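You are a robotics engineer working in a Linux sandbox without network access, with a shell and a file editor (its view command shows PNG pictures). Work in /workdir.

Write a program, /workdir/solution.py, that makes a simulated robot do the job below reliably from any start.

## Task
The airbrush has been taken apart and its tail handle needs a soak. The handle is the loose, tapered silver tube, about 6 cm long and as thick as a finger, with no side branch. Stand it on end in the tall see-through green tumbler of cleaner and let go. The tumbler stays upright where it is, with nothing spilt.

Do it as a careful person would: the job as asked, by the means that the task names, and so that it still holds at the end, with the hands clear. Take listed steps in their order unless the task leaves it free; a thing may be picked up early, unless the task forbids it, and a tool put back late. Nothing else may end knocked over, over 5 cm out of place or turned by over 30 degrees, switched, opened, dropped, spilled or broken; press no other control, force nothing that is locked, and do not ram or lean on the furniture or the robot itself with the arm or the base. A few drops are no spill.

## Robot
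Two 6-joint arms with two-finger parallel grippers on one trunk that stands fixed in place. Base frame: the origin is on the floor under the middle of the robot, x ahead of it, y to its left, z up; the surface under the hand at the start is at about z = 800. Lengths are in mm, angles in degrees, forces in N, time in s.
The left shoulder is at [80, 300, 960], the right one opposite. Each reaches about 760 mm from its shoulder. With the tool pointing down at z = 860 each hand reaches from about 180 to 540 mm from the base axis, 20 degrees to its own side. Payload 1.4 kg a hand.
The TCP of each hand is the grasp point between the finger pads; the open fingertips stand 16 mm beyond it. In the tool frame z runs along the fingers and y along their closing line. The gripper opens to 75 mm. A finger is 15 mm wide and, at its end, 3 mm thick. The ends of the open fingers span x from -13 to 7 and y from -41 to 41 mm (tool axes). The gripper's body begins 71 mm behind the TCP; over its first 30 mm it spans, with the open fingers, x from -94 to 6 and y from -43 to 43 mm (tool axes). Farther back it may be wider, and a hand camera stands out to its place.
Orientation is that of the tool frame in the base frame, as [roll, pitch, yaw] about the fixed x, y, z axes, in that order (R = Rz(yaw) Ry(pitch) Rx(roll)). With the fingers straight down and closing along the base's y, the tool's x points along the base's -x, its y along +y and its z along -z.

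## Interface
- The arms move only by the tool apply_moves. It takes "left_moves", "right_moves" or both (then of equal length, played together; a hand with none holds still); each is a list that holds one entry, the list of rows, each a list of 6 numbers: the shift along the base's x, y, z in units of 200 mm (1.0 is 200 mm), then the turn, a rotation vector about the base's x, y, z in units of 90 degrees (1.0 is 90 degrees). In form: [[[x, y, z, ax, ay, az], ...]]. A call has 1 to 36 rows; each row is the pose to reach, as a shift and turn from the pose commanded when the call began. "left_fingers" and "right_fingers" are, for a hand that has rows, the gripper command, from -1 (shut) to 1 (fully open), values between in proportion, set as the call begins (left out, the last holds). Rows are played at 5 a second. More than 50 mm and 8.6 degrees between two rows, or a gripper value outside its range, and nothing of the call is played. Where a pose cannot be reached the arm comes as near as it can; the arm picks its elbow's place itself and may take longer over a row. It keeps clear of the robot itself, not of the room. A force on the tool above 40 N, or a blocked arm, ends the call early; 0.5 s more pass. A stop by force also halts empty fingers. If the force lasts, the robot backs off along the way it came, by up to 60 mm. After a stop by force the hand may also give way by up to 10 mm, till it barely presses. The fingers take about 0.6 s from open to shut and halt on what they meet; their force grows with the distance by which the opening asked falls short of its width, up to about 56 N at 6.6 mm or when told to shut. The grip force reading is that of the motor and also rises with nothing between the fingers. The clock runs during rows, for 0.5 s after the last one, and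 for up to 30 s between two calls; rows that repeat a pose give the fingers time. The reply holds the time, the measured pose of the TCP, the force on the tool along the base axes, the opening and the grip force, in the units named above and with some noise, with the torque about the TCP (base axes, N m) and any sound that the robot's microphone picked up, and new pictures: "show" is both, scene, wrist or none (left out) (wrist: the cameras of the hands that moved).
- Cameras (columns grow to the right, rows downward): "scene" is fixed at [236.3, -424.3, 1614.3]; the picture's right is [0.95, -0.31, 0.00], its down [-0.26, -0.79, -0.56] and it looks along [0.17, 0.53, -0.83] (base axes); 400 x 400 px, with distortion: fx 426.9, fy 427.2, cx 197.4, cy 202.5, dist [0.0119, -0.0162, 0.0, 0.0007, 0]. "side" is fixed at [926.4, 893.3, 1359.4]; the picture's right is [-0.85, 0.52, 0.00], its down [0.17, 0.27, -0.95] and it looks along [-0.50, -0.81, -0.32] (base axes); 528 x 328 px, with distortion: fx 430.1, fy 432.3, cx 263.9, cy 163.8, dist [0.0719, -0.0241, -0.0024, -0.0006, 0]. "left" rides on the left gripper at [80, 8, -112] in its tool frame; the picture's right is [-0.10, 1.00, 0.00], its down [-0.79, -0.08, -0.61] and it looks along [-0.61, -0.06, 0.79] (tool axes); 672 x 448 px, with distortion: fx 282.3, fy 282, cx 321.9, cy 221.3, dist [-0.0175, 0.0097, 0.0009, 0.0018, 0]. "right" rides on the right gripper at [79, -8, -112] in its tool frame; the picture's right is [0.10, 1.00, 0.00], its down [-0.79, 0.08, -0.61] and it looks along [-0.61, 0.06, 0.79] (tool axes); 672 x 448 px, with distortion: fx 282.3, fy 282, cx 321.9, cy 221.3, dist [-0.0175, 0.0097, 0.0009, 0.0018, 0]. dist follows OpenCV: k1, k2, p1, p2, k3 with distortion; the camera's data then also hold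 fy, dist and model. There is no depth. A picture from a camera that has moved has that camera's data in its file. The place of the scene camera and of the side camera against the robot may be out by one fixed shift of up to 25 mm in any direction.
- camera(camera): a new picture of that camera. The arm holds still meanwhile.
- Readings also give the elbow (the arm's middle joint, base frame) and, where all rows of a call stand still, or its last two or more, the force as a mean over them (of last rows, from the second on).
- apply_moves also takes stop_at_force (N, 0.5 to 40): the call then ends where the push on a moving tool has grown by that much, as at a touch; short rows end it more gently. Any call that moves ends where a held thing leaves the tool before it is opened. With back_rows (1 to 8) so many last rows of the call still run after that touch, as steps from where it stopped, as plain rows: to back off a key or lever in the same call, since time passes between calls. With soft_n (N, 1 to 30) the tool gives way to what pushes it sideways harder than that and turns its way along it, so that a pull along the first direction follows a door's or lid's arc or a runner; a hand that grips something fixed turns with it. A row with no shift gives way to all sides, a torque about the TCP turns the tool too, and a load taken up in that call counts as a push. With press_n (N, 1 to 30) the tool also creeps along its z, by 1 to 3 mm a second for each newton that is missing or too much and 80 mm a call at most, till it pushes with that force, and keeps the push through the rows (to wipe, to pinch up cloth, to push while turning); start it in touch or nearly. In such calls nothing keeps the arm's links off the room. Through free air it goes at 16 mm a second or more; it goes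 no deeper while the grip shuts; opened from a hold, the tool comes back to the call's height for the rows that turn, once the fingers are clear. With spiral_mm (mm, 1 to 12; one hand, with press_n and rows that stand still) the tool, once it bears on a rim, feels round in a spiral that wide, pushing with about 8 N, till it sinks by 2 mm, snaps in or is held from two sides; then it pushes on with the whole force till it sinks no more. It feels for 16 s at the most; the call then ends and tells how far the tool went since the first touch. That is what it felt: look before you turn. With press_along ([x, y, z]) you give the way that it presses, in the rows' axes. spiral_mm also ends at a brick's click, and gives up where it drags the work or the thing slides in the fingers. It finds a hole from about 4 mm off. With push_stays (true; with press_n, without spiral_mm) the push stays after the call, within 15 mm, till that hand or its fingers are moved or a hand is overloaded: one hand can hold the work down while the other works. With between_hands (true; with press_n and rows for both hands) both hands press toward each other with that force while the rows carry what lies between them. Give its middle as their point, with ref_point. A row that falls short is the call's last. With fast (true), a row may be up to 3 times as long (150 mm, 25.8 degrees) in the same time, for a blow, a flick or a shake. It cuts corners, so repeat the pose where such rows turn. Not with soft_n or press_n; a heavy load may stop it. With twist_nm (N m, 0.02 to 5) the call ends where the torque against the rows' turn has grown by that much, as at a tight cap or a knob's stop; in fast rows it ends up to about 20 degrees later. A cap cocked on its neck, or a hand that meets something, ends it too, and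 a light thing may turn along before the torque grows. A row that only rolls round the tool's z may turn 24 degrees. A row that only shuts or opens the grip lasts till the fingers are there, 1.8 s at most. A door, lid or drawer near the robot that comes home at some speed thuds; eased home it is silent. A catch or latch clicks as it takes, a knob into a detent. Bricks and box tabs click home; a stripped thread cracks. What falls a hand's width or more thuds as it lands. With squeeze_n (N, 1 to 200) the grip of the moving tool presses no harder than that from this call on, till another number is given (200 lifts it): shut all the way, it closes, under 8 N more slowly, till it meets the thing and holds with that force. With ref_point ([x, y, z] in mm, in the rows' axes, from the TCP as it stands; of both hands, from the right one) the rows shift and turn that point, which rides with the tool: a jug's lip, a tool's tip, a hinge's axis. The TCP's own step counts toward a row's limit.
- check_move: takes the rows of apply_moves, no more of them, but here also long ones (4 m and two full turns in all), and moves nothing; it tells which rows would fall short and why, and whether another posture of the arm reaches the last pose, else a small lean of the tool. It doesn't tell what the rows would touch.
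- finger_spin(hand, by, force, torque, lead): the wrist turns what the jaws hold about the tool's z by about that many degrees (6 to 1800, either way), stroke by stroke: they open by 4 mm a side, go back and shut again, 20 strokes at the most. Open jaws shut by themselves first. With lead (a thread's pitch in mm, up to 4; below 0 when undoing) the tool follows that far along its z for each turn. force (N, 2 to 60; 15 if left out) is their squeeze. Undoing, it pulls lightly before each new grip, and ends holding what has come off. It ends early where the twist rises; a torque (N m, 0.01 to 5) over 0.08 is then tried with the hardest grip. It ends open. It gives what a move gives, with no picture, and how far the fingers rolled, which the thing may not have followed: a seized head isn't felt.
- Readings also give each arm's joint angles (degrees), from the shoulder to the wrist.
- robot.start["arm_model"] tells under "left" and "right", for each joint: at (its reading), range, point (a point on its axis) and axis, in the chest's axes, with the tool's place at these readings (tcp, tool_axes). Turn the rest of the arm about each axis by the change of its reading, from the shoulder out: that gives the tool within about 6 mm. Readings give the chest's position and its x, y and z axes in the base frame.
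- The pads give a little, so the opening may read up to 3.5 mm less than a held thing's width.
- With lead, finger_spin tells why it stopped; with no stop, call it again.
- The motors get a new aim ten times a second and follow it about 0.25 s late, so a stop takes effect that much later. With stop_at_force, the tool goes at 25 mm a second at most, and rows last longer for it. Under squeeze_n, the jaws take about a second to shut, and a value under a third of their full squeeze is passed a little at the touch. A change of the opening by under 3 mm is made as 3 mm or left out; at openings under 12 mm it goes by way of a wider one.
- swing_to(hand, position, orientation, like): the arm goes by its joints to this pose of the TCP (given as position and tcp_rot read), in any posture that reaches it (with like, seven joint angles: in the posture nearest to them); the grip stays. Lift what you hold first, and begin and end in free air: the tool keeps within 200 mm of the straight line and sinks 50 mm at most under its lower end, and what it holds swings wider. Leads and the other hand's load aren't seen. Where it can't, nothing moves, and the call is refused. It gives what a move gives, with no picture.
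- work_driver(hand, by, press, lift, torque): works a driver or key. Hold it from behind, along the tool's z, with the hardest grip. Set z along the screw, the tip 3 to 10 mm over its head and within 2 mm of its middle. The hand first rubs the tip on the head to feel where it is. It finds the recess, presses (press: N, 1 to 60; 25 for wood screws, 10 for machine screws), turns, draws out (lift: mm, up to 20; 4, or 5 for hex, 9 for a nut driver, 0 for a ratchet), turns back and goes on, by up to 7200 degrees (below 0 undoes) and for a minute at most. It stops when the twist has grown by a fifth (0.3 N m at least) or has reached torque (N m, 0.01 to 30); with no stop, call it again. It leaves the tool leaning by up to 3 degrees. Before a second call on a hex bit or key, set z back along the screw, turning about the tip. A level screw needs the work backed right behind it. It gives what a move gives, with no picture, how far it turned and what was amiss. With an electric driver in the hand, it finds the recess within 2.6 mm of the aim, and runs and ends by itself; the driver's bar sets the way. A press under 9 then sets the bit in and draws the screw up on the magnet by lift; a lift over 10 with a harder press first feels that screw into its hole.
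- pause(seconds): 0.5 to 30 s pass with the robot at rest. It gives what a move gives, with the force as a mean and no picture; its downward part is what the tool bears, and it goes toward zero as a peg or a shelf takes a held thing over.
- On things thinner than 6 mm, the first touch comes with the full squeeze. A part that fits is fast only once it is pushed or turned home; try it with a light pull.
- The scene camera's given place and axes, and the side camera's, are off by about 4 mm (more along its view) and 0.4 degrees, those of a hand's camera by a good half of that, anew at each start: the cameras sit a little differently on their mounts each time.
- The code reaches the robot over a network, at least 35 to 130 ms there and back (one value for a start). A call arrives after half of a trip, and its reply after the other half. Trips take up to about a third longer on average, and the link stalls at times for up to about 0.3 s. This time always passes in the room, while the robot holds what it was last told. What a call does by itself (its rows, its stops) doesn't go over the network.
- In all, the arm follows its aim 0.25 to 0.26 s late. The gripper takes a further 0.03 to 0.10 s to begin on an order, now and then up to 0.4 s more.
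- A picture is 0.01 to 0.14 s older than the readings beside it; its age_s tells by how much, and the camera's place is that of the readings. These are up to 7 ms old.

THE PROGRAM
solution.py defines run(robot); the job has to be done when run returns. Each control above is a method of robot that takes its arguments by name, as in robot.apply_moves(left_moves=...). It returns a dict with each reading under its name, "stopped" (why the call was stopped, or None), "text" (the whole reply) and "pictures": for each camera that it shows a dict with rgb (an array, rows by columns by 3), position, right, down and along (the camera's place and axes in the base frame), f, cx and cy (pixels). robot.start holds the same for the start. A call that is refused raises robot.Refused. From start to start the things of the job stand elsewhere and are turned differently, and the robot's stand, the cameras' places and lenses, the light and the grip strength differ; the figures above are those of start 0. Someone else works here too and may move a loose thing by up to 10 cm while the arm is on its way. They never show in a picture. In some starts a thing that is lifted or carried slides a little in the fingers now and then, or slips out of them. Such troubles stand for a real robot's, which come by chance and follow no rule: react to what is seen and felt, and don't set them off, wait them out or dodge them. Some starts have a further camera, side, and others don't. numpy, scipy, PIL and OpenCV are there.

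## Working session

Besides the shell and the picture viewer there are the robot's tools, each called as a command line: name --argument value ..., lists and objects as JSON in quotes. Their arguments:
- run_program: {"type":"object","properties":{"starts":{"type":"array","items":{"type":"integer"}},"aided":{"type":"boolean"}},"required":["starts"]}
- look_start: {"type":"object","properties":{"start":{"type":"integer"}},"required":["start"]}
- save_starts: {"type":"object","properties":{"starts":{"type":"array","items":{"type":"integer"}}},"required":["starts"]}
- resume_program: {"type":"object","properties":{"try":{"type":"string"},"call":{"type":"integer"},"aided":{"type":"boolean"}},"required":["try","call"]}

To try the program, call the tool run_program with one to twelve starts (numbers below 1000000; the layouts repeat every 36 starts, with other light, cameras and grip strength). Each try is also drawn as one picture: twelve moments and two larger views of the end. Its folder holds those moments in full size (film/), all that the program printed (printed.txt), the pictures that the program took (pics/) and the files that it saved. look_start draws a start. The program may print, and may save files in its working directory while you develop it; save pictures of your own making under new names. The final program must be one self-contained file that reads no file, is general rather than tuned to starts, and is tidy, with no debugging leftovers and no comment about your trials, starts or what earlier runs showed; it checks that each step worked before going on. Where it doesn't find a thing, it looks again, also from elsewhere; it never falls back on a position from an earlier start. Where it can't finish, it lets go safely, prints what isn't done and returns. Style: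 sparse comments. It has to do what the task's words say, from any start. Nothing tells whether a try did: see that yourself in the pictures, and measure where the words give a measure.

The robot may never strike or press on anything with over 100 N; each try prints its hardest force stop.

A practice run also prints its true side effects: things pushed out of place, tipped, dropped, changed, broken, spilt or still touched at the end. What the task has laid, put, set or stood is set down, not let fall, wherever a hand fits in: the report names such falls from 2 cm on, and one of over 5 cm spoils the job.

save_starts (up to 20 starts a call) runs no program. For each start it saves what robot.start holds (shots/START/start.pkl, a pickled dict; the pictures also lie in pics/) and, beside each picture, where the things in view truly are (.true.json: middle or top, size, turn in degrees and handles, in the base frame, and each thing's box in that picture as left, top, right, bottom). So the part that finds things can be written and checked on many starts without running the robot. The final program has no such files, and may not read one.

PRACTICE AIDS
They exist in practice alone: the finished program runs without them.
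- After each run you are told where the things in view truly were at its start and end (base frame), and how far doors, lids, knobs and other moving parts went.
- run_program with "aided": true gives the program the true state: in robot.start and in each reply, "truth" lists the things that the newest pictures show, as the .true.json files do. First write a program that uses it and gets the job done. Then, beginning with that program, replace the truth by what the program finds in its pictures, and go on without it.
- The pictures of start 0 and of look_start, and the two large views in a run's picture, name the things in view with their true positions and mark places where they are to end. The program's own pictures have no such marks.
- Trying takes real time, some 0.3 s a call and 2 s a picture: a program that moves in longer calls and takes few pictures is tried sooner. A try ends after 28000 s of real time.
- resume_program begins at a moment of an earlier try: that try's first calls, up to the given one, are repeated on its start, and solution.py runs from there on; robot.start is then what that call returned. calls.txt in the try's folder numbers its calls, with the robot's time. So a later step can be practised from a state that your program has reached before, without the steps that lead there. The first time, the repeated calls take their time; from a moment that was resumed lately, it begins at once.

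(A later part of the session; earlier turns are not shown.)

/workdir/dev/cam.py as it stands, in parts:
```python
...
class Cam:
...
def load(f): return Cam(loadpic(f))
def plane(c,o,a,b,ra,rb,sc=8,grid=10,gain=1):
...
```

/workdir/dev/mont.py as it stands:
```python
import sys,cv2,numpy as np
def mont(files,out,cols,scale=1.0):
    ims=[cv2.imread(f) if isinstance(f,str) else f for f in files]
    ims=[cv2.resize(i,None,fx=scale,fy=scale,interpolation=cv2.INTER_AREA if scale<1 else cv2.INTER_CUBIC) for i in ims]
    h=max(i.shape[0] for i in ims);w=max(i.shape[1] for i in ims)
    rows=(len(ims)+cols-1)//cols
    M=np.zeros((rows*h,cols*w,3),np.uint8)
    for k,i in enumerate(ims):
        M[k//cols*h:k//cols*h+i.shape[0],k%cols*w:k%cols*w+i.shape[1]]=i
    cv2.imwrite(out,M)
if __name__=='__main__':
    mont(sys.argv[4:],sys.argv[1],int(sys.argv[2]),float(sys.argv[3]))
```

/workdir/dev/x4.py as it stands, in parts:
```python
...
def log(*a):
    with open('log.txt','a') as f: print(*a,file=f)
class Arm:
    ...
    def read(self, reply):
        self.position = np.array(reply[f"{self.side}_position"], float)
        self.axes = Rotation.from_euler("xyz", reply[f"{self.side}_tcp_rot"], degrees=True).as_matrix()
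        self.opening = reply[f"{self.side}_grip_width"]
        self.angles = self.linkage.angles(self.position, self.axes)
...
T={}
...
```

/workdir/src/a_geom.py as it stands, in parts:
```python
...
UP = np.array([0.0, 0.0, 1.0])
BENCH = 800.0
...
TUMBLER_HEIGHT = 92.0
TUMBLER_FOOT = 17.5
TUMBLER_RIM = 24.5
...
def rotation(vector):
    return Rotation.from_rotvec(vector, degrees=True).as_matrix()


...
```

View /workdir/view/a.png

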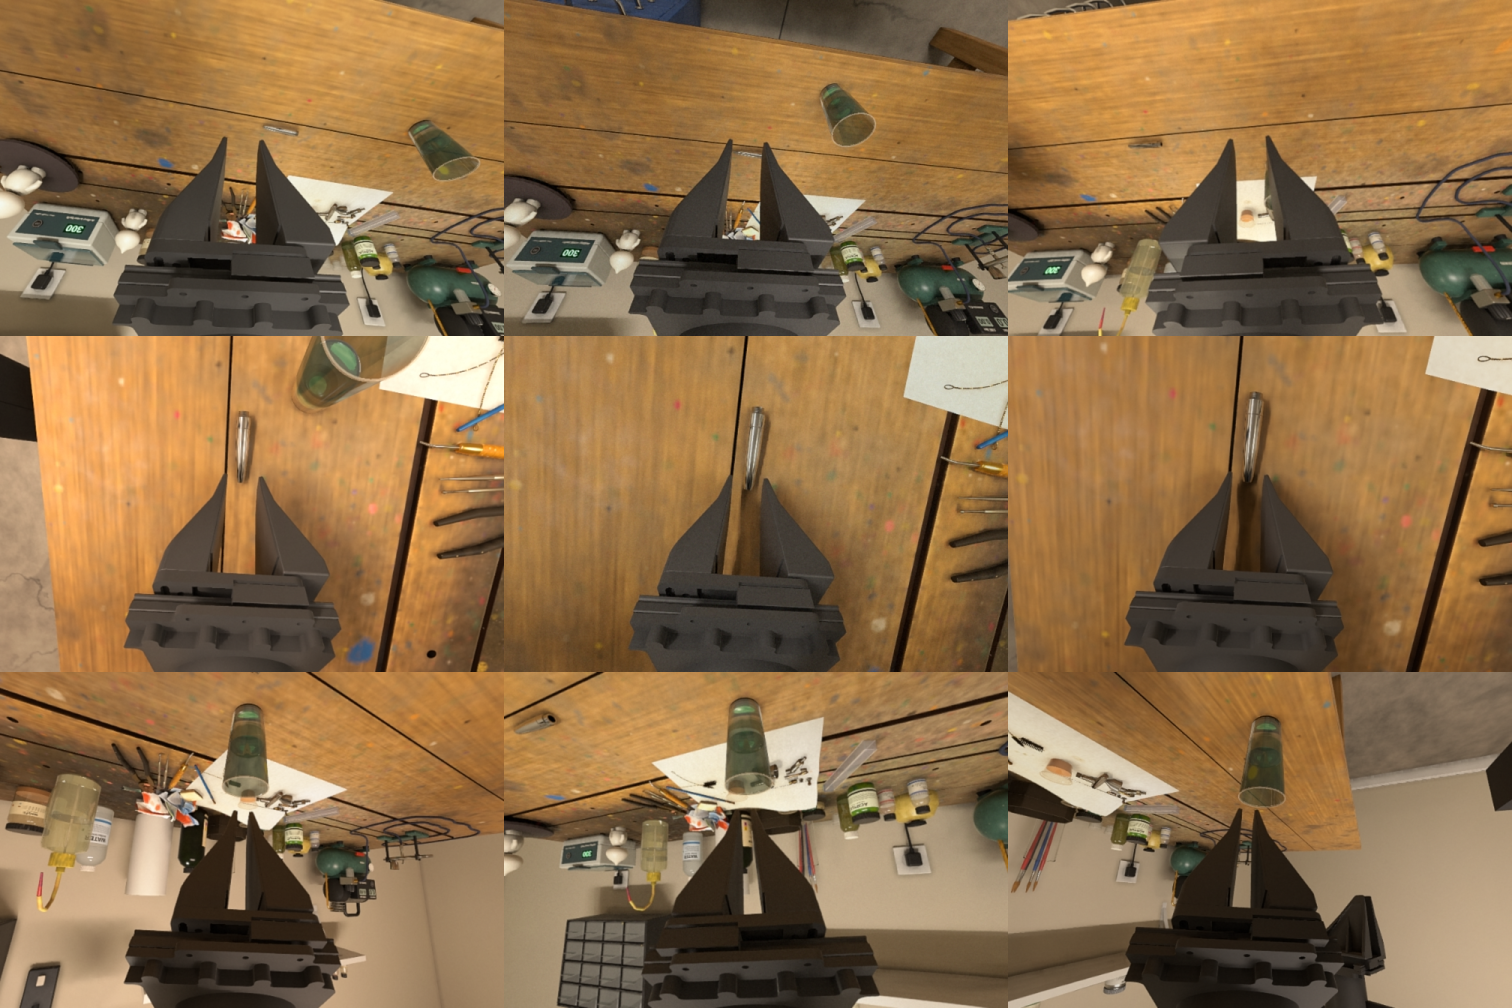

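```bash
cd /workdir; python3 - <<'E'
import pickle,sys,cv2,numpy as np
sys.path.insert(0,'dev')
from mont import mont
from scipy.spatial.transform import Rotation as Rot
np.set_printoptions(precision=2,suppress=True)
S={s:pickle.load(open(f'runs/005_start{s}/shots.pkl','rb')) for s in(1,2,3,7,9,10)}
for s in S:
    for x in S[s][:2]:
        p=x['pic'];a=p['rgb'].astype(float)+1; m=(a[...,1]/a[...,0]>.5)&(a[...,1]/a[...,0]<.85)&(a[...,2]/a[...,0]<.5)&(a[...,0]>80)
        w=np.median(a[m],0)
        print(s,x['side'],x['axes'].T@(p['position']-x['position']),x['axes'].T@p['along'],p['f'],p['cx'],p['cy'],p['dist'][:2],w,np.log(w/w[0]),a[400:440,280:340].mean((0,1)))
g=lambda s,tag,side=None:[x['pic']['rgb'] for x in S[s] if x['tag']==tag and side in(None,x['side'])][0]
out=[]
for im,(x0,y0,x1,y1),sc in((g(1,'survey','right'),(330,120,660,285),1.5),(g(3,'z925'),(170,0,500,165),1.5),(g(9,'z925'),(170,0,500,165),1.5),(g(10,'near'),(170,60,500,225),1.5),(g(9,'survey','left'),(110,150,275,232),3)):
    l=np.log(cv2.GaussianBlur(im.astype(np.float32),(0,0),.7)+4)
    f=lambda a,lo,hi:cv2.cvtColor(np.clip((a-lo)/(hi-lo)*255,0,255).astype(np.uint8),cv2.COLOR_GRAY2BGR)
    for v in(im[...,::-1],f(l[...,1]-l[...,0],-.5,.2),f(l[...,2]-l[...,0],-1.3,0)):
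        out.append(cv2.resize(v[y0:y1,x0:x1],None,fx=sc,fy=sc,interpolation=cv2.INTER_CUBIC))
mont(out,'view/a.png',3)
E
```

```text
1 left [  78.87    8.45 -113.18] [-0.61 -0.06  0.79] 282.3 321.9 221.3 [-0.02  0.01] [193. 143.  78.] [ 0.   -0.3  -0.91] [69.37 65.7  60.53]
1 right [  81.11   -7.65 -111.72] [-0.61  0.06  0.79] 282.3 321.9 221.3 [-0.02  0.01] [170. 124.  67.] [ 0.   -0.32 -0.93] [64.17 60.07 54.62]
2 left [  80.04    7.84 -113.9 ] [-0.61 -0.06  0.79] 282.3 321.9 221.3 [-0.02  0.01] [180. 127.  69.] [ 0.   -0.35 -0.96] [72.07 65.04 60.25]
2 right [  79.24   -9.28 -111.62] [-0.61  0.06  0.79] 282.3 321.9 221.3 [-0.02  0.01] [149. 107.  58.] [ 0.   -0.33 -0.94] [54.85 51.31 46.93]
3 left [  79.38    7.3  -113.3 ] [-0.61 -0.06  0.79] 282.3 321.9 221.3 [-0.02  0.01] [203. 138.  73.] [ 0.   -0.39 -1.02] [74.19 63.61 54.99]
3 right [  78.61   -7.12 -111.5 ] [-0.61  0.06  0.79] 282.3 321.9 221.3 [-0.02  0.01] [174. 118.  62.] [ 0.   -0.39 -1.03] [62.19 53.18 45.62]
7 left [  78.66    7.81 -112.98] [-0.61 -0.06  0.79] 282.3 321.9 221.3 [-0.02  0.01] [213. 146.  77.] [ 0.   -0.38 -1.02] [69.09 59.26 50.44]
7 left [  78.27    7.97 -112.5 ] [-0.61 -0.06  0.79] 282.3 321.9 221.3 [-0.02  0.01] [227. 162.  90.] [ 0.   -0.34 -0.93] [48.48 40.12 31.76]
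9 left [  80.14    8.27 -113.71] [-0.61 -0.06  0.79] 282.3 321.9 221.3 [-0.02  0.01] [188. 135.  71.] [ 0.   -0.33 -0.97] [66.66 60.7  54.2 ]
9 left [  78.72    7.62 -113.81] [-0.61 -0.06  0.79] 282.3 321.9 221.3 [-0.02  0.01] [184. 137.  77.] [ 0.   -0.29 -0.87] [44.42 39.33 33.36]
10 left [  78.89    8.17 -113.48] [-0.61 -0.06  0.79] 282.3 321.9 221.3 [-0.02  0.01] [181. 131.  72.] [ 0.   -0.32 -0.92] [61.67 57.23 53.27]
10 right [  81.36   -7.63 -111.63] [-0.61  0.06  0.79] 282.3 321.9 221.3 [-0.02  0.01] [158. 110.  57.] [ 0.   -0.36 -1.02] [59.87 53.71 47.98]
```

View /workdir/view/a.png

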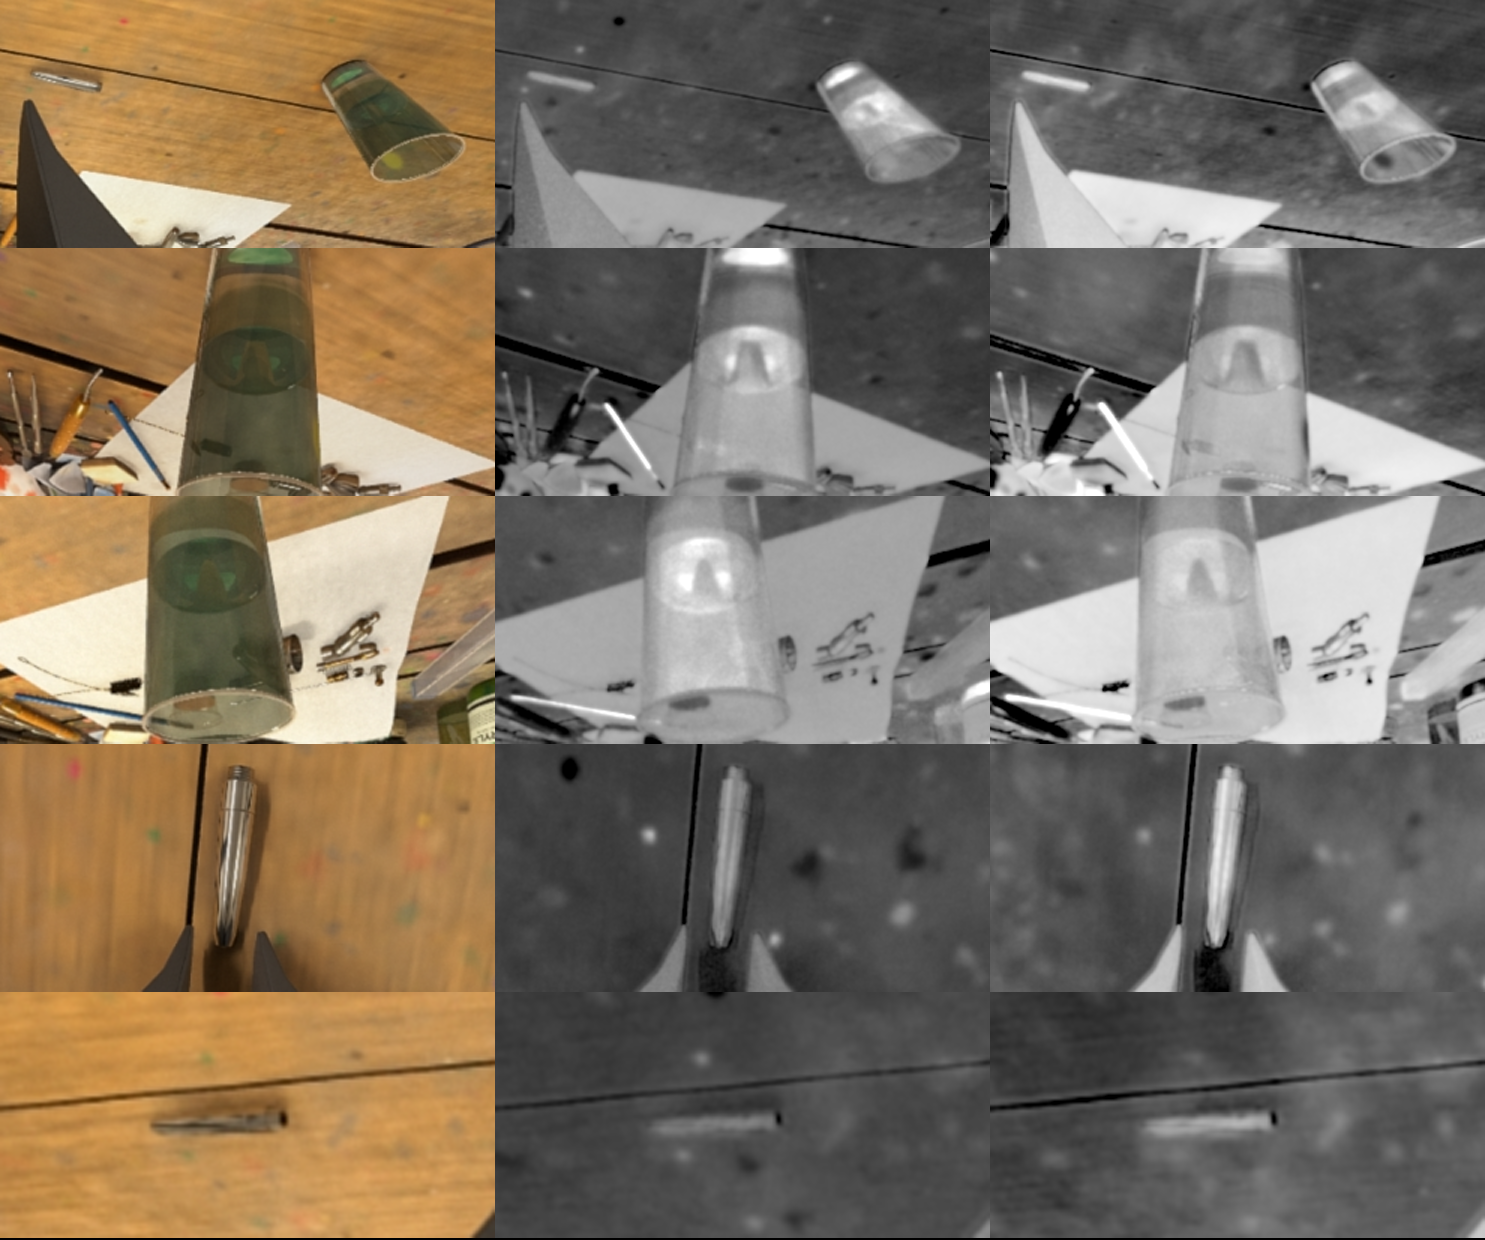

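```bash
cd /workdir; cat > dev/m2.py <<'E'
import sys; sys.path[:0]=['dev','src']
from cam import *; from a_geom import *
import pickle
np.set_printoptions(precision=2,suppress=True)
# fingertip corners in all start pictures, triangulated with the nominal mount
out={'left':[],'right':[]};ims={'left':[],'right':[]}
for s in range(18):
    d=pickle.load(open(f'shots/{s}/start.pkl','rb'))
    for side in out:
        R=Rotation.from_euler('xyz',d[side+'_tcp_rot'],degrees=True).as_matrix(); p=np.array(d[side+'_position'])
        c=Cam(d['pictures'][side]); c.p=R.T@(c.p-p); c.R=R.T@c.R
        out[side].append(np.r_[c.p,c.R[:,2]*100,c.K[0,0],c.K[0,2]])
        ims[side].append(plane(c,[7,0,0],[0,1,0],[0,0,1],(-75,75),(-70,30),5).astype(float))
for side in out: print(np.mean(out[side],0),np.std(out[side],0))
sur={'left':[],'right':[]}
for s in(1,2,3,7,9,10):
    for x in pickle.load(open(f'runs/005_start{s}/shots.pkl','rb')):
        if x['tag']=='survey':
            side=x['side'];c=Cam(x['pic']);R=Rotation.from_euler('xyz',d[side+'_tcp_rot'],degrees=True).as_matrix(); p=np.array(d[side+'_position'])
            c0=Cam(d['pictures'][side]); c.p=R.T@(c0.p-p); c.R=R.T@c0.R; print(x['opening'],end=' ')
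            sur[side].append(plane(c,[7,0,0],[0,1,0],[0,0,1],(-75,75),(-70,30),5).astype(float))
cv2.imwrite('view/a.png',np.vstack([np.hstack([np.mean(k[s],0) for s in ims]) for k in(ims,sur)]))
E
python3 dev/m2.py
```

```text
[  79.57    7.94 -113.31  -60.91   -5.98   79.08  282.3   321.9 ] [0.55 0.42 0.23 0.08 0.1  0.06 0.   0.  ]
[  79.74   -8.09 -111.4   -60.92    5.94   79.08  282.3   321.9 ] [0.9  0.94 0.15 0.08 0.09 0.06 0.   0.  ]
21.4 21.8 21.7 21.7 21.6 21.9 21.6 22.2 21.9 21.6 21.6 22.4 [ WARN:0@2.215] global loadsave.cpp:1063 imwrite_ Unsupported depth image for selected encoder is fallbacked to CV_8U.
```

View /workdir/view/a.png

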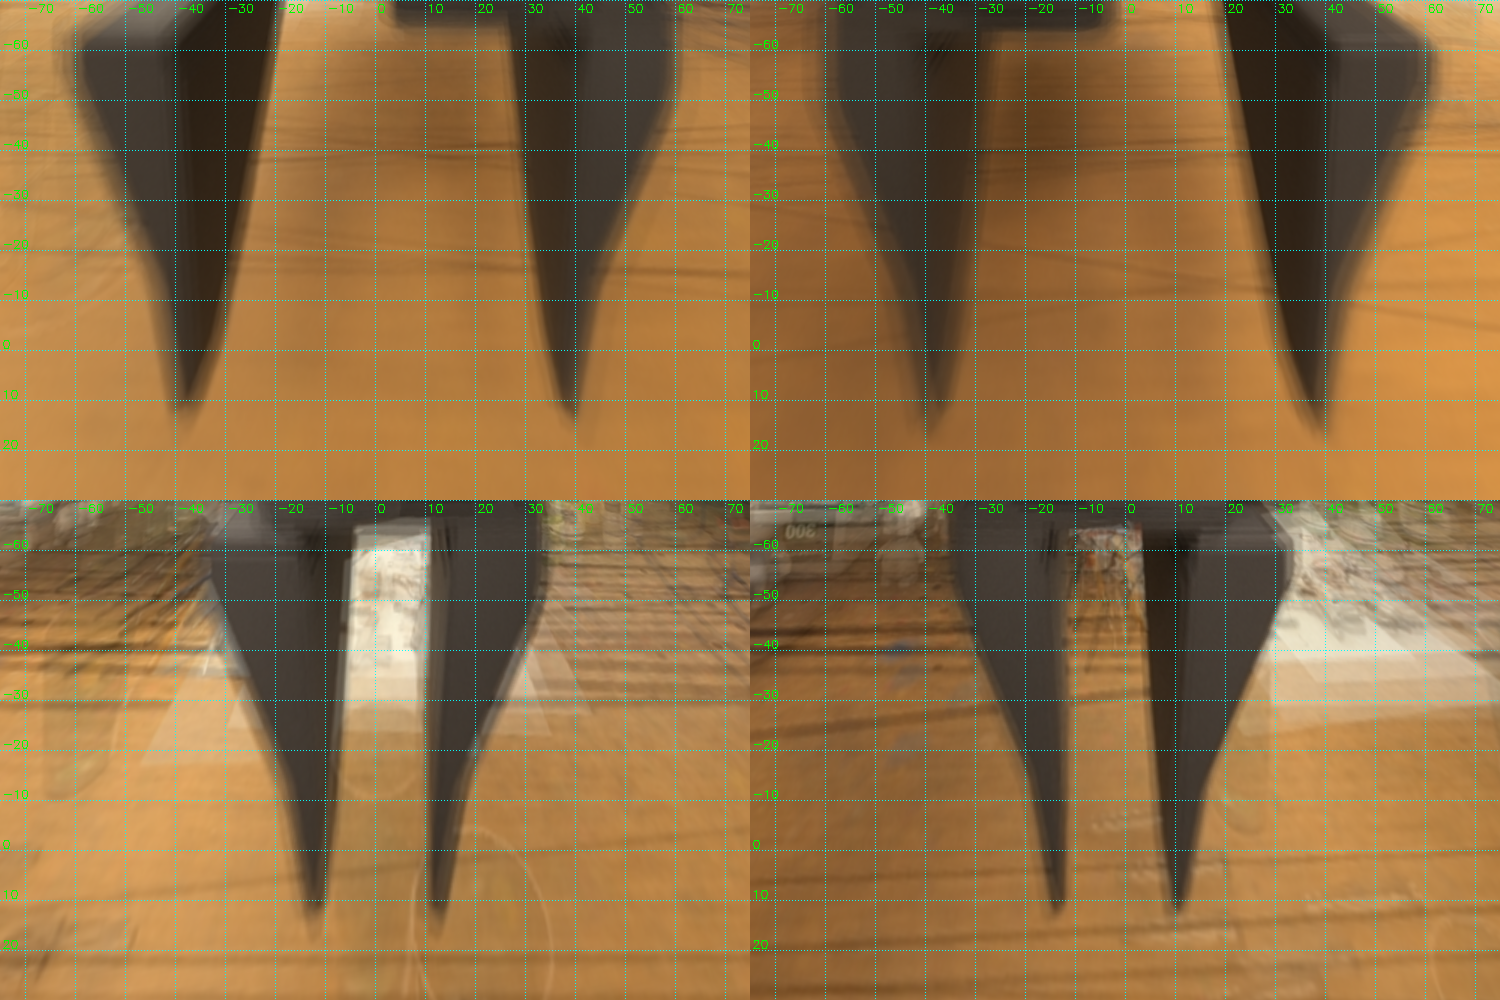

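```bash
cd /workdir; cat > src/b_vision.py <<'E'
from a_geom import *  # STRIP


FINGERTIP = np.array([7.0, 0.0, 16.0])


def finger_edges(opening, z):
    """The outer front and outer back edge of the +y finger at these z, in the tool frame."""
    y = opening / 2 + np.interp(z, [-50, -11, 16], [22.3, 6.3, 1.8])
    back = np.interp(z, [-53, -45, -30, 16], [-96, -70, -47, -5])
    return np.column_stack([np.full(len(z), FINGERTIP[0]), y, z]), np.column_stack([back, y, z])


def box(x, y, z):
    return np.stack(np.meshgrid(x, y, z), -1).reshape(-1, 3).astype(float)


def sample(image, pixels, outside=np.nan):
    flat = np.nan_to_num(pixels, nan=-99).reshape(len(pixels), -1, 2).astype(np.float32)
    values = cv2.remap(image, flat, None, cv2.INTER_LINEAR, borderValue=outside)
    return values.reshape(pixels.shape[:-1])


def ramp(values, zero, one):
    return np.clip((values - zero) / (one - zero), 0, 1)


class View:
    """A hand camera's picture as colour maps relative to the bench wood; NaN where the hand hides it."""

    def __init__(self, picture, position, axes, mount, opening):
        self.position, self.axes = position, axes
        self.eye_in_tool, self.camera_in_tool = mount
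        self.focal = np.array([picture["f"], picture.get("fy", picture["f"])])
        self.centre = np.array([picture["cx"], picture["cy"]])
        self.distortion = picture.get("dist", np.zeros(5))
        rgb = picture["rgb"].astype(np.float32) + 4
        red, green, blue = cv2.split(cv2.GaussianBlur(rgb, (0, 0), 0.7))
        wood = (green > 0.5 * red) & (green < 0.85 * red) & (blue < 0.52 * red) & (red > 80)
        if wood.sum() < 2000:
            wood[:] = True
        red, green, blue = (c / np.median(c[wood]) for c in (red, green, blue))
        self.unmasked = red
        hidden = self.hand_mask(opening)
        self.bright, self.green, self.grey = (
            np.where(hidden, np.float32(np.nan), m) for m in (red, np.log(green / red), np.log(blue / red)))

    @property
    def eye(self):
        return self.position + self.axes @ self.eye_in_tool

    def to_tool(self, points):
        return (points - self.position) @ self.axes

    def project_tool(self, points):
        local = (points - self.eye_in_tool) @ self.camera_in_tool
        depth = np.where(local[..., 2] > 0.35 * np.linalg.norm(local, axis=-1), local[..., 2], np.nan)
        x, y = local[..., 0] / depth, local[..., 1] / depth
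        k1, k2, p1, p2, k3 = self.distortion
        r = x * x + y * y
        gain = 1 + r * (k1 + r * (k2 + r * k3)) + 2 * (p1 * y + p2 * x)
        return np.stack([x * gain + p2 * r, y * gain + p1 * r], -1) * self.focal + self.centre

    def project(self, points):
        return self.project_tool(self.to_tool(points))

    def hand_mask(self, opening):
        parts = [box([-60, 8], [-48, 48], [-60, -85]), box([-60, -8], [-42, 42], [-80, -125])]
        for z in ([16, -11], [-11, -30], [-30, -50], [-50, -72]):
            outer = np.vstack(finger_edges(opening, z))
            finger = np.vstack([outer, outer * [1, 0, 1] + [0, opening / 2, 0]])
            parts += [finger, finger * [1, -1, 1]]
        mask = np.zeros(self.unmasked.shape, np.uint8)
        for part in parts:
            cv2.fillConvexPoly(mask, cv2.convexHull(np.rint(self.project_tool(part)).astype(np.int32)), 1)
        return cv2.dilate(mask, cv2.getStructuringElement(cv2.MORPH_ELLIPSE, (7, 7))) > 0


def curve_normals(curve):
    tangent = np.gradient(curve, axis=0)
    return tangent[:, ::-1] * [1, -1] / np.linalg.norm(tangent, axis=1, keepdims=True)


def dark_edge(image, pixels, normals):
    """Strength of a step from dark to bright along the normals."""
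    inner, near, far, outer = (sample(image, pixels + d * normals) for d in (-3, -1, 1, 3))
    return (far - near) / (0.25 + 0.5 * np.maximum(inner, outer))


def snap(outline, evidence, spread, reaches):
    """Fit parameters, zero at first, so that outline(parameters) lies on the edges of a picture.

    Returns them, and for each curve of the outline the share of it that found an edge.
    """
    values = np.zeros(len(spread))
    for reach in reaches:
        curves = outline(values)
        pixels, normals = np.vstack(curves), np.vstack([curve_normals(c) for c in curves])
        slopes = np.nan_to_num(np.column_stack([
            np.sum((np.vstack(outline(values + step)) - pixels) * normals, 1) / 0.1
            for step in np.eye(len(values)) * 0.1]))
        offsets = np.arange(-reach, reach + 0.1, 0.25)
        strength = evidence(pixels[:, None] + offsets[:, None] * normals[:, None], normals[:, None])
        seen = np.isfinite(strength[:, len(offsets) // 2])
        strength = np.nan_to_num(strength)
        peaks = strength >= ndimage.maximum_filter1d(strength, 9, axis=1)
        peaks[:, [0, -1]] = False
        votes = peaks * ramp(strength, 0.04, 0.2)
        change = np.zeros(len(values))
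        for sigma in np.geomspace(reach / 2, 0.8, 25):
            miss = offsets - (slopes @ change)[:, None]
            weights = votes * np.exp(-0.5 * (miss / sigma) ** 2)
            weights /= weights.sum(1, keepdims=True) + 0.2
            found = weights.sum(1)
            prior = 6 * sigma ** 2 / np.square(spread)
            change = np.linalg.solve(slopes.T @ (found[:, None] * slopes) + np.diag(prior),
                                     slopes.T @ (weights @ offsets) - prior * values)
        values = values + change
    cuts = np.cumsum([len(c) for c in curves])[:-1]
    snap.debug = (pixels, normals, (weights * miss).sum(1) / (found + 1e-9), found, cuts)  # STRIP
    support = [f.sum() / max(s.sum(), 0.5 * len(s)) for f, s in zip(np.split(found, cuts), np.split(seen, cuts))]
    return values, np.array(support)


def locate_camera(view, opening):
    """The camera's place on the hand, from where the open fingers appear."""
    front, back = finger_edges(opening, np.linspace(14, -44, 40))
    back = back[6:30]
    back[:, 1] = opening / 2 + np.interp(back[:, 2], [-50, -11, 16], [2.5, 0.3, 0])
    tip = FINGERTIP + np.outer(opening / 2 + np.linspace(0.6, 1.2, 10), [0, 1, 0])
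    curves = [front, back[::-1], tip]
    curves += [c[::-1] * [1, -1, 1] for c in curves]
    shift, support = snap(lambda shift: [view.project_tool(c - shift) for c in curves],
                          lambda pixels, normals: dark_edge(view.unmasked, pixels, normals) - 0.1,
                          [8, 8, 8], (24, 10, 4))
    locate_camera.support = support  # STRIP
    return view.eye_in_tool + shift if np.median(support) > 0.5 else None


@dataclass
class Tumbler:
    foot: np.ndarray
    lean: np.ndarray
    score: float


def tumbler_candidates(view, centre, radius, count):
    """Places on the bench where a dark green shape of the tumbler's size stands out."""
    tinted = cv2.GaussianBlur(ramp(view.green, 0.1, 0.4) * ramp(view.bright, 0.9, 0.6), (0, 0), 1)
    steps = np.linspace(-radius, radius, min(int(radius / 1.5), 170))
    feet = box(centre[0] + steps, centre[1] + steps, BENCH)
    across = np.cross(UP, feet - view.eye)
    across /= np.linalg.norm(across, axis=1, keepdims=True) + 1e-9

    def mean_at(heights, shares, beyond, unseen):
        height, share, _ = box(heights, shares, 0).T
        side = share * (np.interp(height, [0, TUMBLER_HEIGHT], [TUMBLER_FOOT, TUMBLER_RIM]) + beyond)
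        points = feet[:, None] + height[:, None] * UP + side[:, None] * across[:, None]
        return np.nan_to_num(sample(tinted, view.project(points)), nan=unseen).mean(1)

    heights = np.linspace(3, 88, 7)
    front = feet + np.cross(UP, across) * (TUMBLER_FOOT + 10)
    around = [mean_at(heights, -1, 5, 0.3), mean_at(heights, 1, 5, 0.3)]
    score = (mean_at(heights, [-0.8, -0.4, 0, 0.4, 0.8], 0, 0.3) - np.max(around, 0)
             - 0.2 * np.nan_to_num(sample(tinted, view.project(front[:, None]))[:, 0]))
    grid = score.reshape(len(steps), -1)
    best = np.flatnonzero((grid == ndimage.maximum_filter(grid, 9)) & (grid > 0.2))
    return feet[best[np.argsort(-score[best])][:count]]


def fit_tumbler(view, foot, doubt):
    """Fit walls, foot and rim; the hand's reading may be tilted by about doubt degrees."""
    def outline(values):
        axes = rotation([*values[3:], 0]) @ view.axes
        base = foot + values[:3] - view.position
        eye = axes @ view.eye_in_tool - base
        flare = (TUMBLER_RIM - TUMBLER_FOOT) / TUMBLER_HEIGHT
        limb = math.acos(min(0.9, (TUMBLER_FOOT + flare * eye[2]) / math.hypot(*eye[:2])))

        def curve(angle, height, inset=0.0):
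            angle, height = np.broadcast_arrays(angle + math.atan2(eye[1], eye[0]), height)
            radius = TUMBLER_FOOT + flare * height - inset
            points = base + np.column_stack([radius * np.cos(angle), radius * np.sin(angle), height])
            return view.project_tool(points @ axes)

        heights = np.linspace(4, TUMBLER_HEIGHT - 4, 40)
        return [curve(-limb, heights), curve(limb, heights[::-1]), curve(np.linspace(limb, -limb, 20), 0.0),
                curve(np.linspace(0, math.tau, 80, endpoint=False), TUMBLER_HEIGHT - 0.7, 0.6)]

    gap = max(1.5, 1.1 * view.focal[0] / np.linalg.norm(foot + TUMBLER_HEIGHT * UP - view.eye))

    def evidence(pixels, normals):
        wall, rim = slice(0, 100), slice(100, None)
        inner, outer = (sample(view.green, pixels[wall] + d * normals[wall]) for d in (-1, 1))
        step = dark_edge(view.bright, pixels[wall], normals[wall]) + 0.5 * (inner - outer)
        a, line, b = (sample(view.bright * np.exp(view.grey), pixels[rim] + d * normals[rim])
                      for d in (-gap, 0, gap))
        return np.vstack([step, 1.5 * (line - 0.75 * np.maximum(a, b) - 0.25 * np.minimum(a, b)) / (line + 0.2)])

    values, support = snap(outline, evidence, [40, 40, 5, doubt, doubt], (10, 5, 3))
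    fit_tumbler.support = support  # STRIP
    return Tumbler(foot + values[:3], np.array([*values[3:], 0]), float(support @ [0.25, 0.25, 0.1, 0.4]))


def find_tumbler(view, near=None, radius=420, doubt=4.0):
    centre = view.position if near is None else near
    feet = [*tumbler_candidates(view, centre, radius, 3), *([] if near is None else [near])]
    best = max((fit_tumbler(view, foot, doubt) for foot in feet), key=lambda t: t.score, default=None)
    return best if best and best.score > 0.0 else None
E
cat > dev/ev.py <<'E'
import sys,pickle,glob,json,time,os
sys.path[:0]=['dev','src']
from b_vision import *
from mont import mont
np.set_printoptions(precision=1,suppress=True,linewidth=200,floatmode='fixed',sign=' ')
def pose(d,side): return np.array(d[side+'_position']),Rotation.from_euler('xyz',d[side+'_tcp_rot'],degrees=True).as_matrix()
def startview(d,side):
    p,R=pose(d,side);c=d['pictures'][side]
    m=(R.T@(c['position']-p),R.T@np.column_stack([c['right'],c['down'],c['along']]))
    return View(c,p,R,m,75)
_m={}
def mount(s,side):
    if (s,side) not in _m:
        v=startview(pickle.load(open(f'shots/{s}/start.pkl','rb')),side); _m[s,side]=(locate_camera(v,75),v.camera_in_tool)
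    return _m[s,side]
def draw(rgb,sc=4,pad=12,size=None):
    px,n,res,f,cuts=snap.debug; ok=np.isfinite(px).all(1); 
    x0,y0=np.maximum(px[ok].min(0)-pad,0).astype(int); x1,y1=np.minimum(px[ok].max(0)+pad,rgb.shape[1::-1]).astype(int)
    if size: sc=size/max(x1-x0,y1-y0)
    im=cv2.resize(rgb[y0:y1,x0:x1,::-1],None,fx=sc,fy=sc,interpolation=cv2.INTER_CUBIC)
    for p,w in zip(px[ok],f[ok]): cv2.circle(im,tuple(np.rint((p-[x0,y0]+.5)*sc-.5).astype(int).tolist()),1,(0,255,0) if w>.4 else (0,0,255),-1)
    return im
def shots(pat):
    for f in sorted(glob.glob(pat+'/shots.pkl')):
        s=int(f.split('start')[1].split('/')[0])
        for x in pickle.load(open(f,'rb')):
            x['start']=s; x['T']={t['name']:np.array(t['centre']) for t in x.get('truth') or []}
            x['view']=View(x['pic'],x['position'],x['axes'],x.get('mount') or mount(s,x['side']),x['opening']); yield x
E
cat > dev/t1.py <<'E'
from ev import *
R=[];W=[];S=[];ims=[]
for s in range(18):
    d=pickle.load(open(f'shots/{s}/start.pkl','rb'))
    for side in('left','right'):
        v=startview(d,side); e=locate_camera(v,75)
        if s<4 or e is None or locate_camera.support.min()<.5: print(s,side,None if e is None else e-v.eye_in_tool,locate_camera.support)
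        if e is not None: S.append(e-[79.6,8 if side=='left' else -8,-112]);R.append(snap.debug[2]);W.append(snap.debug[3])
        if s in(0,): ims.append(draw(d['pictures'][side]['rgb'],3))
print(np.mean(S,0),np.std(S,0)); R=np.array(R);W=np.array(W)
for c in np.split((R*W).sum(0)/W.sum(0),snap.debug[4]): print(c[::2])
mont(ims,'view/a.png',1)
E
python3 dev/t1.py
```

```text
0 left [-2.3 -0.3  5.2] [ 0.8  0.7  0.5  0.8  0.8  0.8]
0 right [-1.8 -0.2  0.4] [ 0.8  0.8  0.8  0.8  0.7  0.8]
1 left [ 1.6  0.1  2.2] [ 0.8  0.7  0.7  0.7  0.8  0.8]
1 right [-4.1 -0.1  5.9] [ 0.8  0.8  0.8  0.8  0.6  0.7]
2 left [-1.3 -1.2  4.3] [ 0.8  0.7  0.8  0.8  0.8  0.8]
2 right [ 2.3  0.2  1.2] [ 0.8  0.8  0.8  0.8  0.6  0.8]
3 left [ 2.5 -0.5  0.2] [ 0.8  0.7  0.8  0.8  0.8  0.8]
3 right [ 1.8 -1.5  0.9] [ 0.8  0.7  0.8  0.8  0.7  0.8]
9 right [ 2.4  2.5 -2.1] [ 0.8  0.8  0.2  0.8  0.6  0.8]
11 right [-3.2 -1.3  1.9] [ 0.8  0.8  0.7  0.8  0.4  0.8]
13 left [-0.3  2.0  3.2] [ 0.8  0.7  0.4  0.6  0.8  0.8]
[-0.8 -0.0  2.3] [ 1.7  1.2  2.4]
[-0.4 -0.3 -0.2 -0.2 -0.1 -0.1 -0.0  0.1  0.2  0.2  0.2  0.2  0.3  0.3  0.4  0.4  0.5  0.6  0.6  0.6]
[-0.3 -0.2 -0.2 -0.2 -0.1 -0.0 -0.0  0.2  0.5  0.7  1.1  1.3]
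[-0.7 -0.7 -0.7 -0.7 -0.7]
[ 0.4  0.4  0.3  0.3  0.3  0.3  0.2  0.2  0.2  0.2  0.1  0.3  0.0  0.0 -0.0 -0.1 -0.1 -0.1 -0.2 -0.2]
[ 1.1  1.0  0.8  0.6  0.3  0.0 -0.2 -0.2 -0.3 -0.2 -0.2 -0.4]
[-0.6 -0.6 -0.6 -0.6 -0.6]
```

```bash
cd /workdir; python3 - <<'E'
import re
f='src/b_vision.py';s=open(f).read()
s=s.replace("[22.3, 6.3, 1.8]","[23.6, 7.1, 2.2]").replace("[2.5, 0.3, 0])","[2.2, 1.0, 0.6])").replace("np.linspace(0.6, 1.2, 10)","np.linspace(1.0, 1.6, 10)")
open(f,'w').write(s)
E
cat >> dev/t1.py <<'E'
for x in shots('runs/005*'):
    if x['tag'] in('above',): print(x['start'],x['opening'],locate_camera(x['view'],x['opening'])-x['view'].eye_in_tool,locate_camera.support)
E
python3 dev/t1.py | tail -13
cat > dev/t2.py <<'E'
from ev import *
ims=[];R=[];W=[]
for x in shots('runs/005*'):
    if x['tag'] in('above','near'): continue
    v=x['view'];T=x['T'].get('rinse tumbler'); t0=time.time()
    T=None if T is None else T-[0,0,46]
    t=find_tumbler(v) if x['tag']=='survey' else find_tumbler(v,T,60)
    if t is None: print(x['start'],x['side'],x['tag'],None); continue
    dt=time.time()-t0
    fs=[*tumbler_candidates(v,v.position if x['tag']=='survey' else T,420 if x['tag']=='survey' else 60,3)]+([T] if x['tag']!='survey' else [])
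    sc=[fit_tumbler(v,f,4).score for f in fs]; fit_tumbler(v,fs[np.argmax(sc)],4)
    print(x['start'],x['side'][0],x['tag'],t.foot-(0 if T is None else T),t.lean[:2],np.round(np.array(sc)*100).astype(int),fit_tumbler.support,'%.1fs'%dt)
    ims.append(draw(x['pic']['rgb'],size=300))
    if x['tag']!='survey': R.append(snap.debug[2]);W.append(snap.debug[3])
R=np.array(R);W=np.array(W)
for c in np.split((R*W).sum(0)/W.sum(0),snap.debug[4]): print(c[::3])
mont(ims,'view/a.png',5,1)
E
python3 dev/t2.py
```

```text
[ 0.6 -0.0  0.5] [ 1.8  1.2  2.4]
[ 0.2  0.3  0.3  0.2  0.2  0.2  0.2  0.2  0.2  0.2  0.1  0.1  0.1  0.1  0.0  0.0  0.0 -0.0 -0.0 -0.0]
[-0.8 -0.6 -0.5 -0.3 -0.1  0.0  0.3  0.5  0.8  0.9  1.3  1.4]
[-0.4 -0.3 -0.3 -0.3 -0.3]
[-0.3 -0.2 -0.3 -0.1 -0.1 -0.1 -0.1  0.0  0.0  0.0  0.1  0.3  0.2  0.2  0.2  0.2  0.2  0.3  0.3  0.3]
[ 1.2  1.1  1.0  0.7  0.5  0.2  0.0 -0.1 -0.3 -0.4 -0.7 -0.9]
[-0.1 -0.1 -0.1 -0.1 -0.2]
1 21.8 [-0.3  0.1  0.4] [ 0.8  0.7  0.8  0.8  0.6  0.8]
10 22.4 [ 0.1 -0.0 -0.5] [ 0.8  0.7  0.8  0.8  0.7  0.0]
2 21.7 [-1.5  0.1  2.2] [ 0.8  0.7  0.8  0.8  0.6  0.8]
3 21.9 [-1.8  0.2  2.9] [ 0.8  0.6  0.8  0.8  0.3  0.0]
7 22.2 [ 0.1 -0.0 -0.8] [ 0.8  0.7  0.8  0.8  0.7  0.0]
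9 21.6 [-0.8 -0.1  1.2] [ 0.8  0.7  0.8  0.7  0.6  0.8]
1 l survey [-6.2  2.3 -4.7] [ 1.1  1.3] [ 74   6] [ 0.7  0.8  0.6  0.8] 0.3s
1 r survey [ 18.5 -15.8  -0.4] [-1.9 -1.2] [ 75   5   8] [ 0.8  0.6  0.8  0.8] 0.2s
1 r standoff [ -2.1 -11.0  -0.5] [-3.2 -3.8] [ 70  41  70] [ 0.6  0.6  0.7  0.8] 0.1s
1 r z965 [-1.2 -9.0  0.7] [-3.1 -4.6] [ 43] [ 0.3  0.1  0.0  0.8] 0.0s
1 r z925 [-2.0 -7.1 -0.6] [-3.6 -4.1] [ 71  70] [ 0.8  0.8  0.0  0.8] 0.0s
10 l survey [-10.7  -8.2   3.0] [ 0.8  6.2] [ 68   4   7] [ 0.5  0.7  0.7  0.8] 0.2s
10 r survey [ 124.1 -390.3    0.2] [-0.6  0.6] [ 6  6] [ 0.0  0.1  0.4  0.0] 0.2s
10 r standoff [-8.7 13.0  6.0] [-5.0  2.9] [ 41  15] [ 0.8  0.6  0.4  0.1] 0.0s
10 r z965 [-5.5 26.2 -3.3] [-0.5 -0.2] [ 43   7] [ 0.8  0.8  0.0  0.1] 0.0s
10 r z925 [-3.2 40.5  0.9] [ 2.0  0.1] [ 44   8] [ 0.8  0.5  0.4  0.2] 0.0s
2 l survey [-11.2   4.4   2.6] [-1.9  1.4] [ 62   9   6] [ 0.2  0.7  0.6  0.8] 0.2s
2 r survey [ 2.2 -9.3 -0.3] [-0.5 -0.0] [ 66  14   7] [ 0.6  0.6  0.5  0.8] 0.2s
2 r standoff [-1.2 -4.7 -0.1] [-0.6 -0.0] [ 67  63  67] [ 0.7  0.4  0.7  0.8] 0.1s
2 r z965 [-0.5 -1.8  0.7] [-1.6 -0.8] [ 57] [ 0.5  0.5  0.0  0.8] 0.0s
2 r z925 [ 1.0 -1.1 -0.4] [-1.4 -0.9] [ 61  61] [ 0.8  0.7  0.0  0.6] 0.0s
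3 l survey [-10.0  -9.8   1.2] [ 3.3  4.2] [ 75   4   3] [ 0.7  0.8  0.8  0.7] 0.2s
3 r survey [ -46.3 -105.4    0.0] [ 1.2 -0.5] [ 5] [ 0.0  0.0  0.3  0.0] 0.2s
3 r standoff [-1.4  4.8  8.8] [-0.5  2.8] [ 61  35  44] [ 0.8  0.8  0.8  0.3] 0.0s
3 r z965 [-3.0  3.4 11.1] [-0.4  3.5] [ 57  56  40] [ 0.8  0.8  0.0  0.4] 0.0s
3 r z925 [-2.0  4.3  9.6] [-0.3  3.3] [ 49  22  41] [ 0.8  0.7  0.0  0.3] 0.0s
7 l survey [-37.7   9.4   0.3] [ 1.6 -0.5] [ 22] [ 0.0  0.7  0.3  0.0] 0.2s
7 l standoff [ 0.1  0.6 -7.7] [ 0.1 -2.4] [ 61  38  38] [ 0.6  0.8  0.7  0.5] 0.0s
7 l z965 [ 1.6  0.8 -2.0] [-2.0 -1.5] [ 17] [ 0.2  0.3  0.0  0.1] 0.0s
7 l z925 [-0.6  5.4  3.1] [ 0.0 -2.2] [ 34  37] [ 0.6  0.7  0.0  0.2] 0.0s
7 r survey [ 2.4 -0.0  0.2] [-2.0  5.0] [ 74   4   8] [ 0.7  0.8  0.7  0.8] 0.2s
9 l survey [-71.0  -2.8   0.2] [-0.3  0.3] [ 4  6] [ 0.0  0.1  0.3  0.0] 0.2s
9 l standoff [ 1.6 -1.1  2.0] [ 0.0  1.1] [ 58  58] [ 0.7  0.8  0.8  0.3] 0.0s
9 l z965 [ 4.8 -2.1 -4.9] [-0.4  0.4] [ 21] [ 0.3  0.4  0.0  0.1] 0.0s
9 l z925 [ 0.4 -1.2  3.8] [ 0.1  1.8] [ 61  36  61] [ 0.7  0.8  0.0  0.6] 0.0s
9 r survey [-17.8  -0.2  -1.5] [-2.5  0.5] [ 69   5   7] [ 0.6  0.8  0.8  0.6] 0.2s
[-0.6 -0.7 -0.4 -0.3  0.2  0.3  0.1  0.1 -0.1 -0.1 -0.3 -0.2 -0.2 -0.2]
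[ 0.1 -0.2 -0.2 -0.1 -0.3 -0.1 -0.0  0.1  0.3  0.1 -0.2 -0.1 -0.2 -0.2]
[-0.2  0.1 -0.1  0.1  0.1  0.4 -0.2]
[ 0.2  0.1  0.0  0.0 -0.2 -0.7 -0.5 -0.5 -0.3 -0.3  0.1 -0.0  0.3  0.3  0.2 -0.2 -0.0 -0.3 -0.2 -0.4 -0.4 -0.3 -0.3 -0.1 -0.2  0.0  0.1]
```

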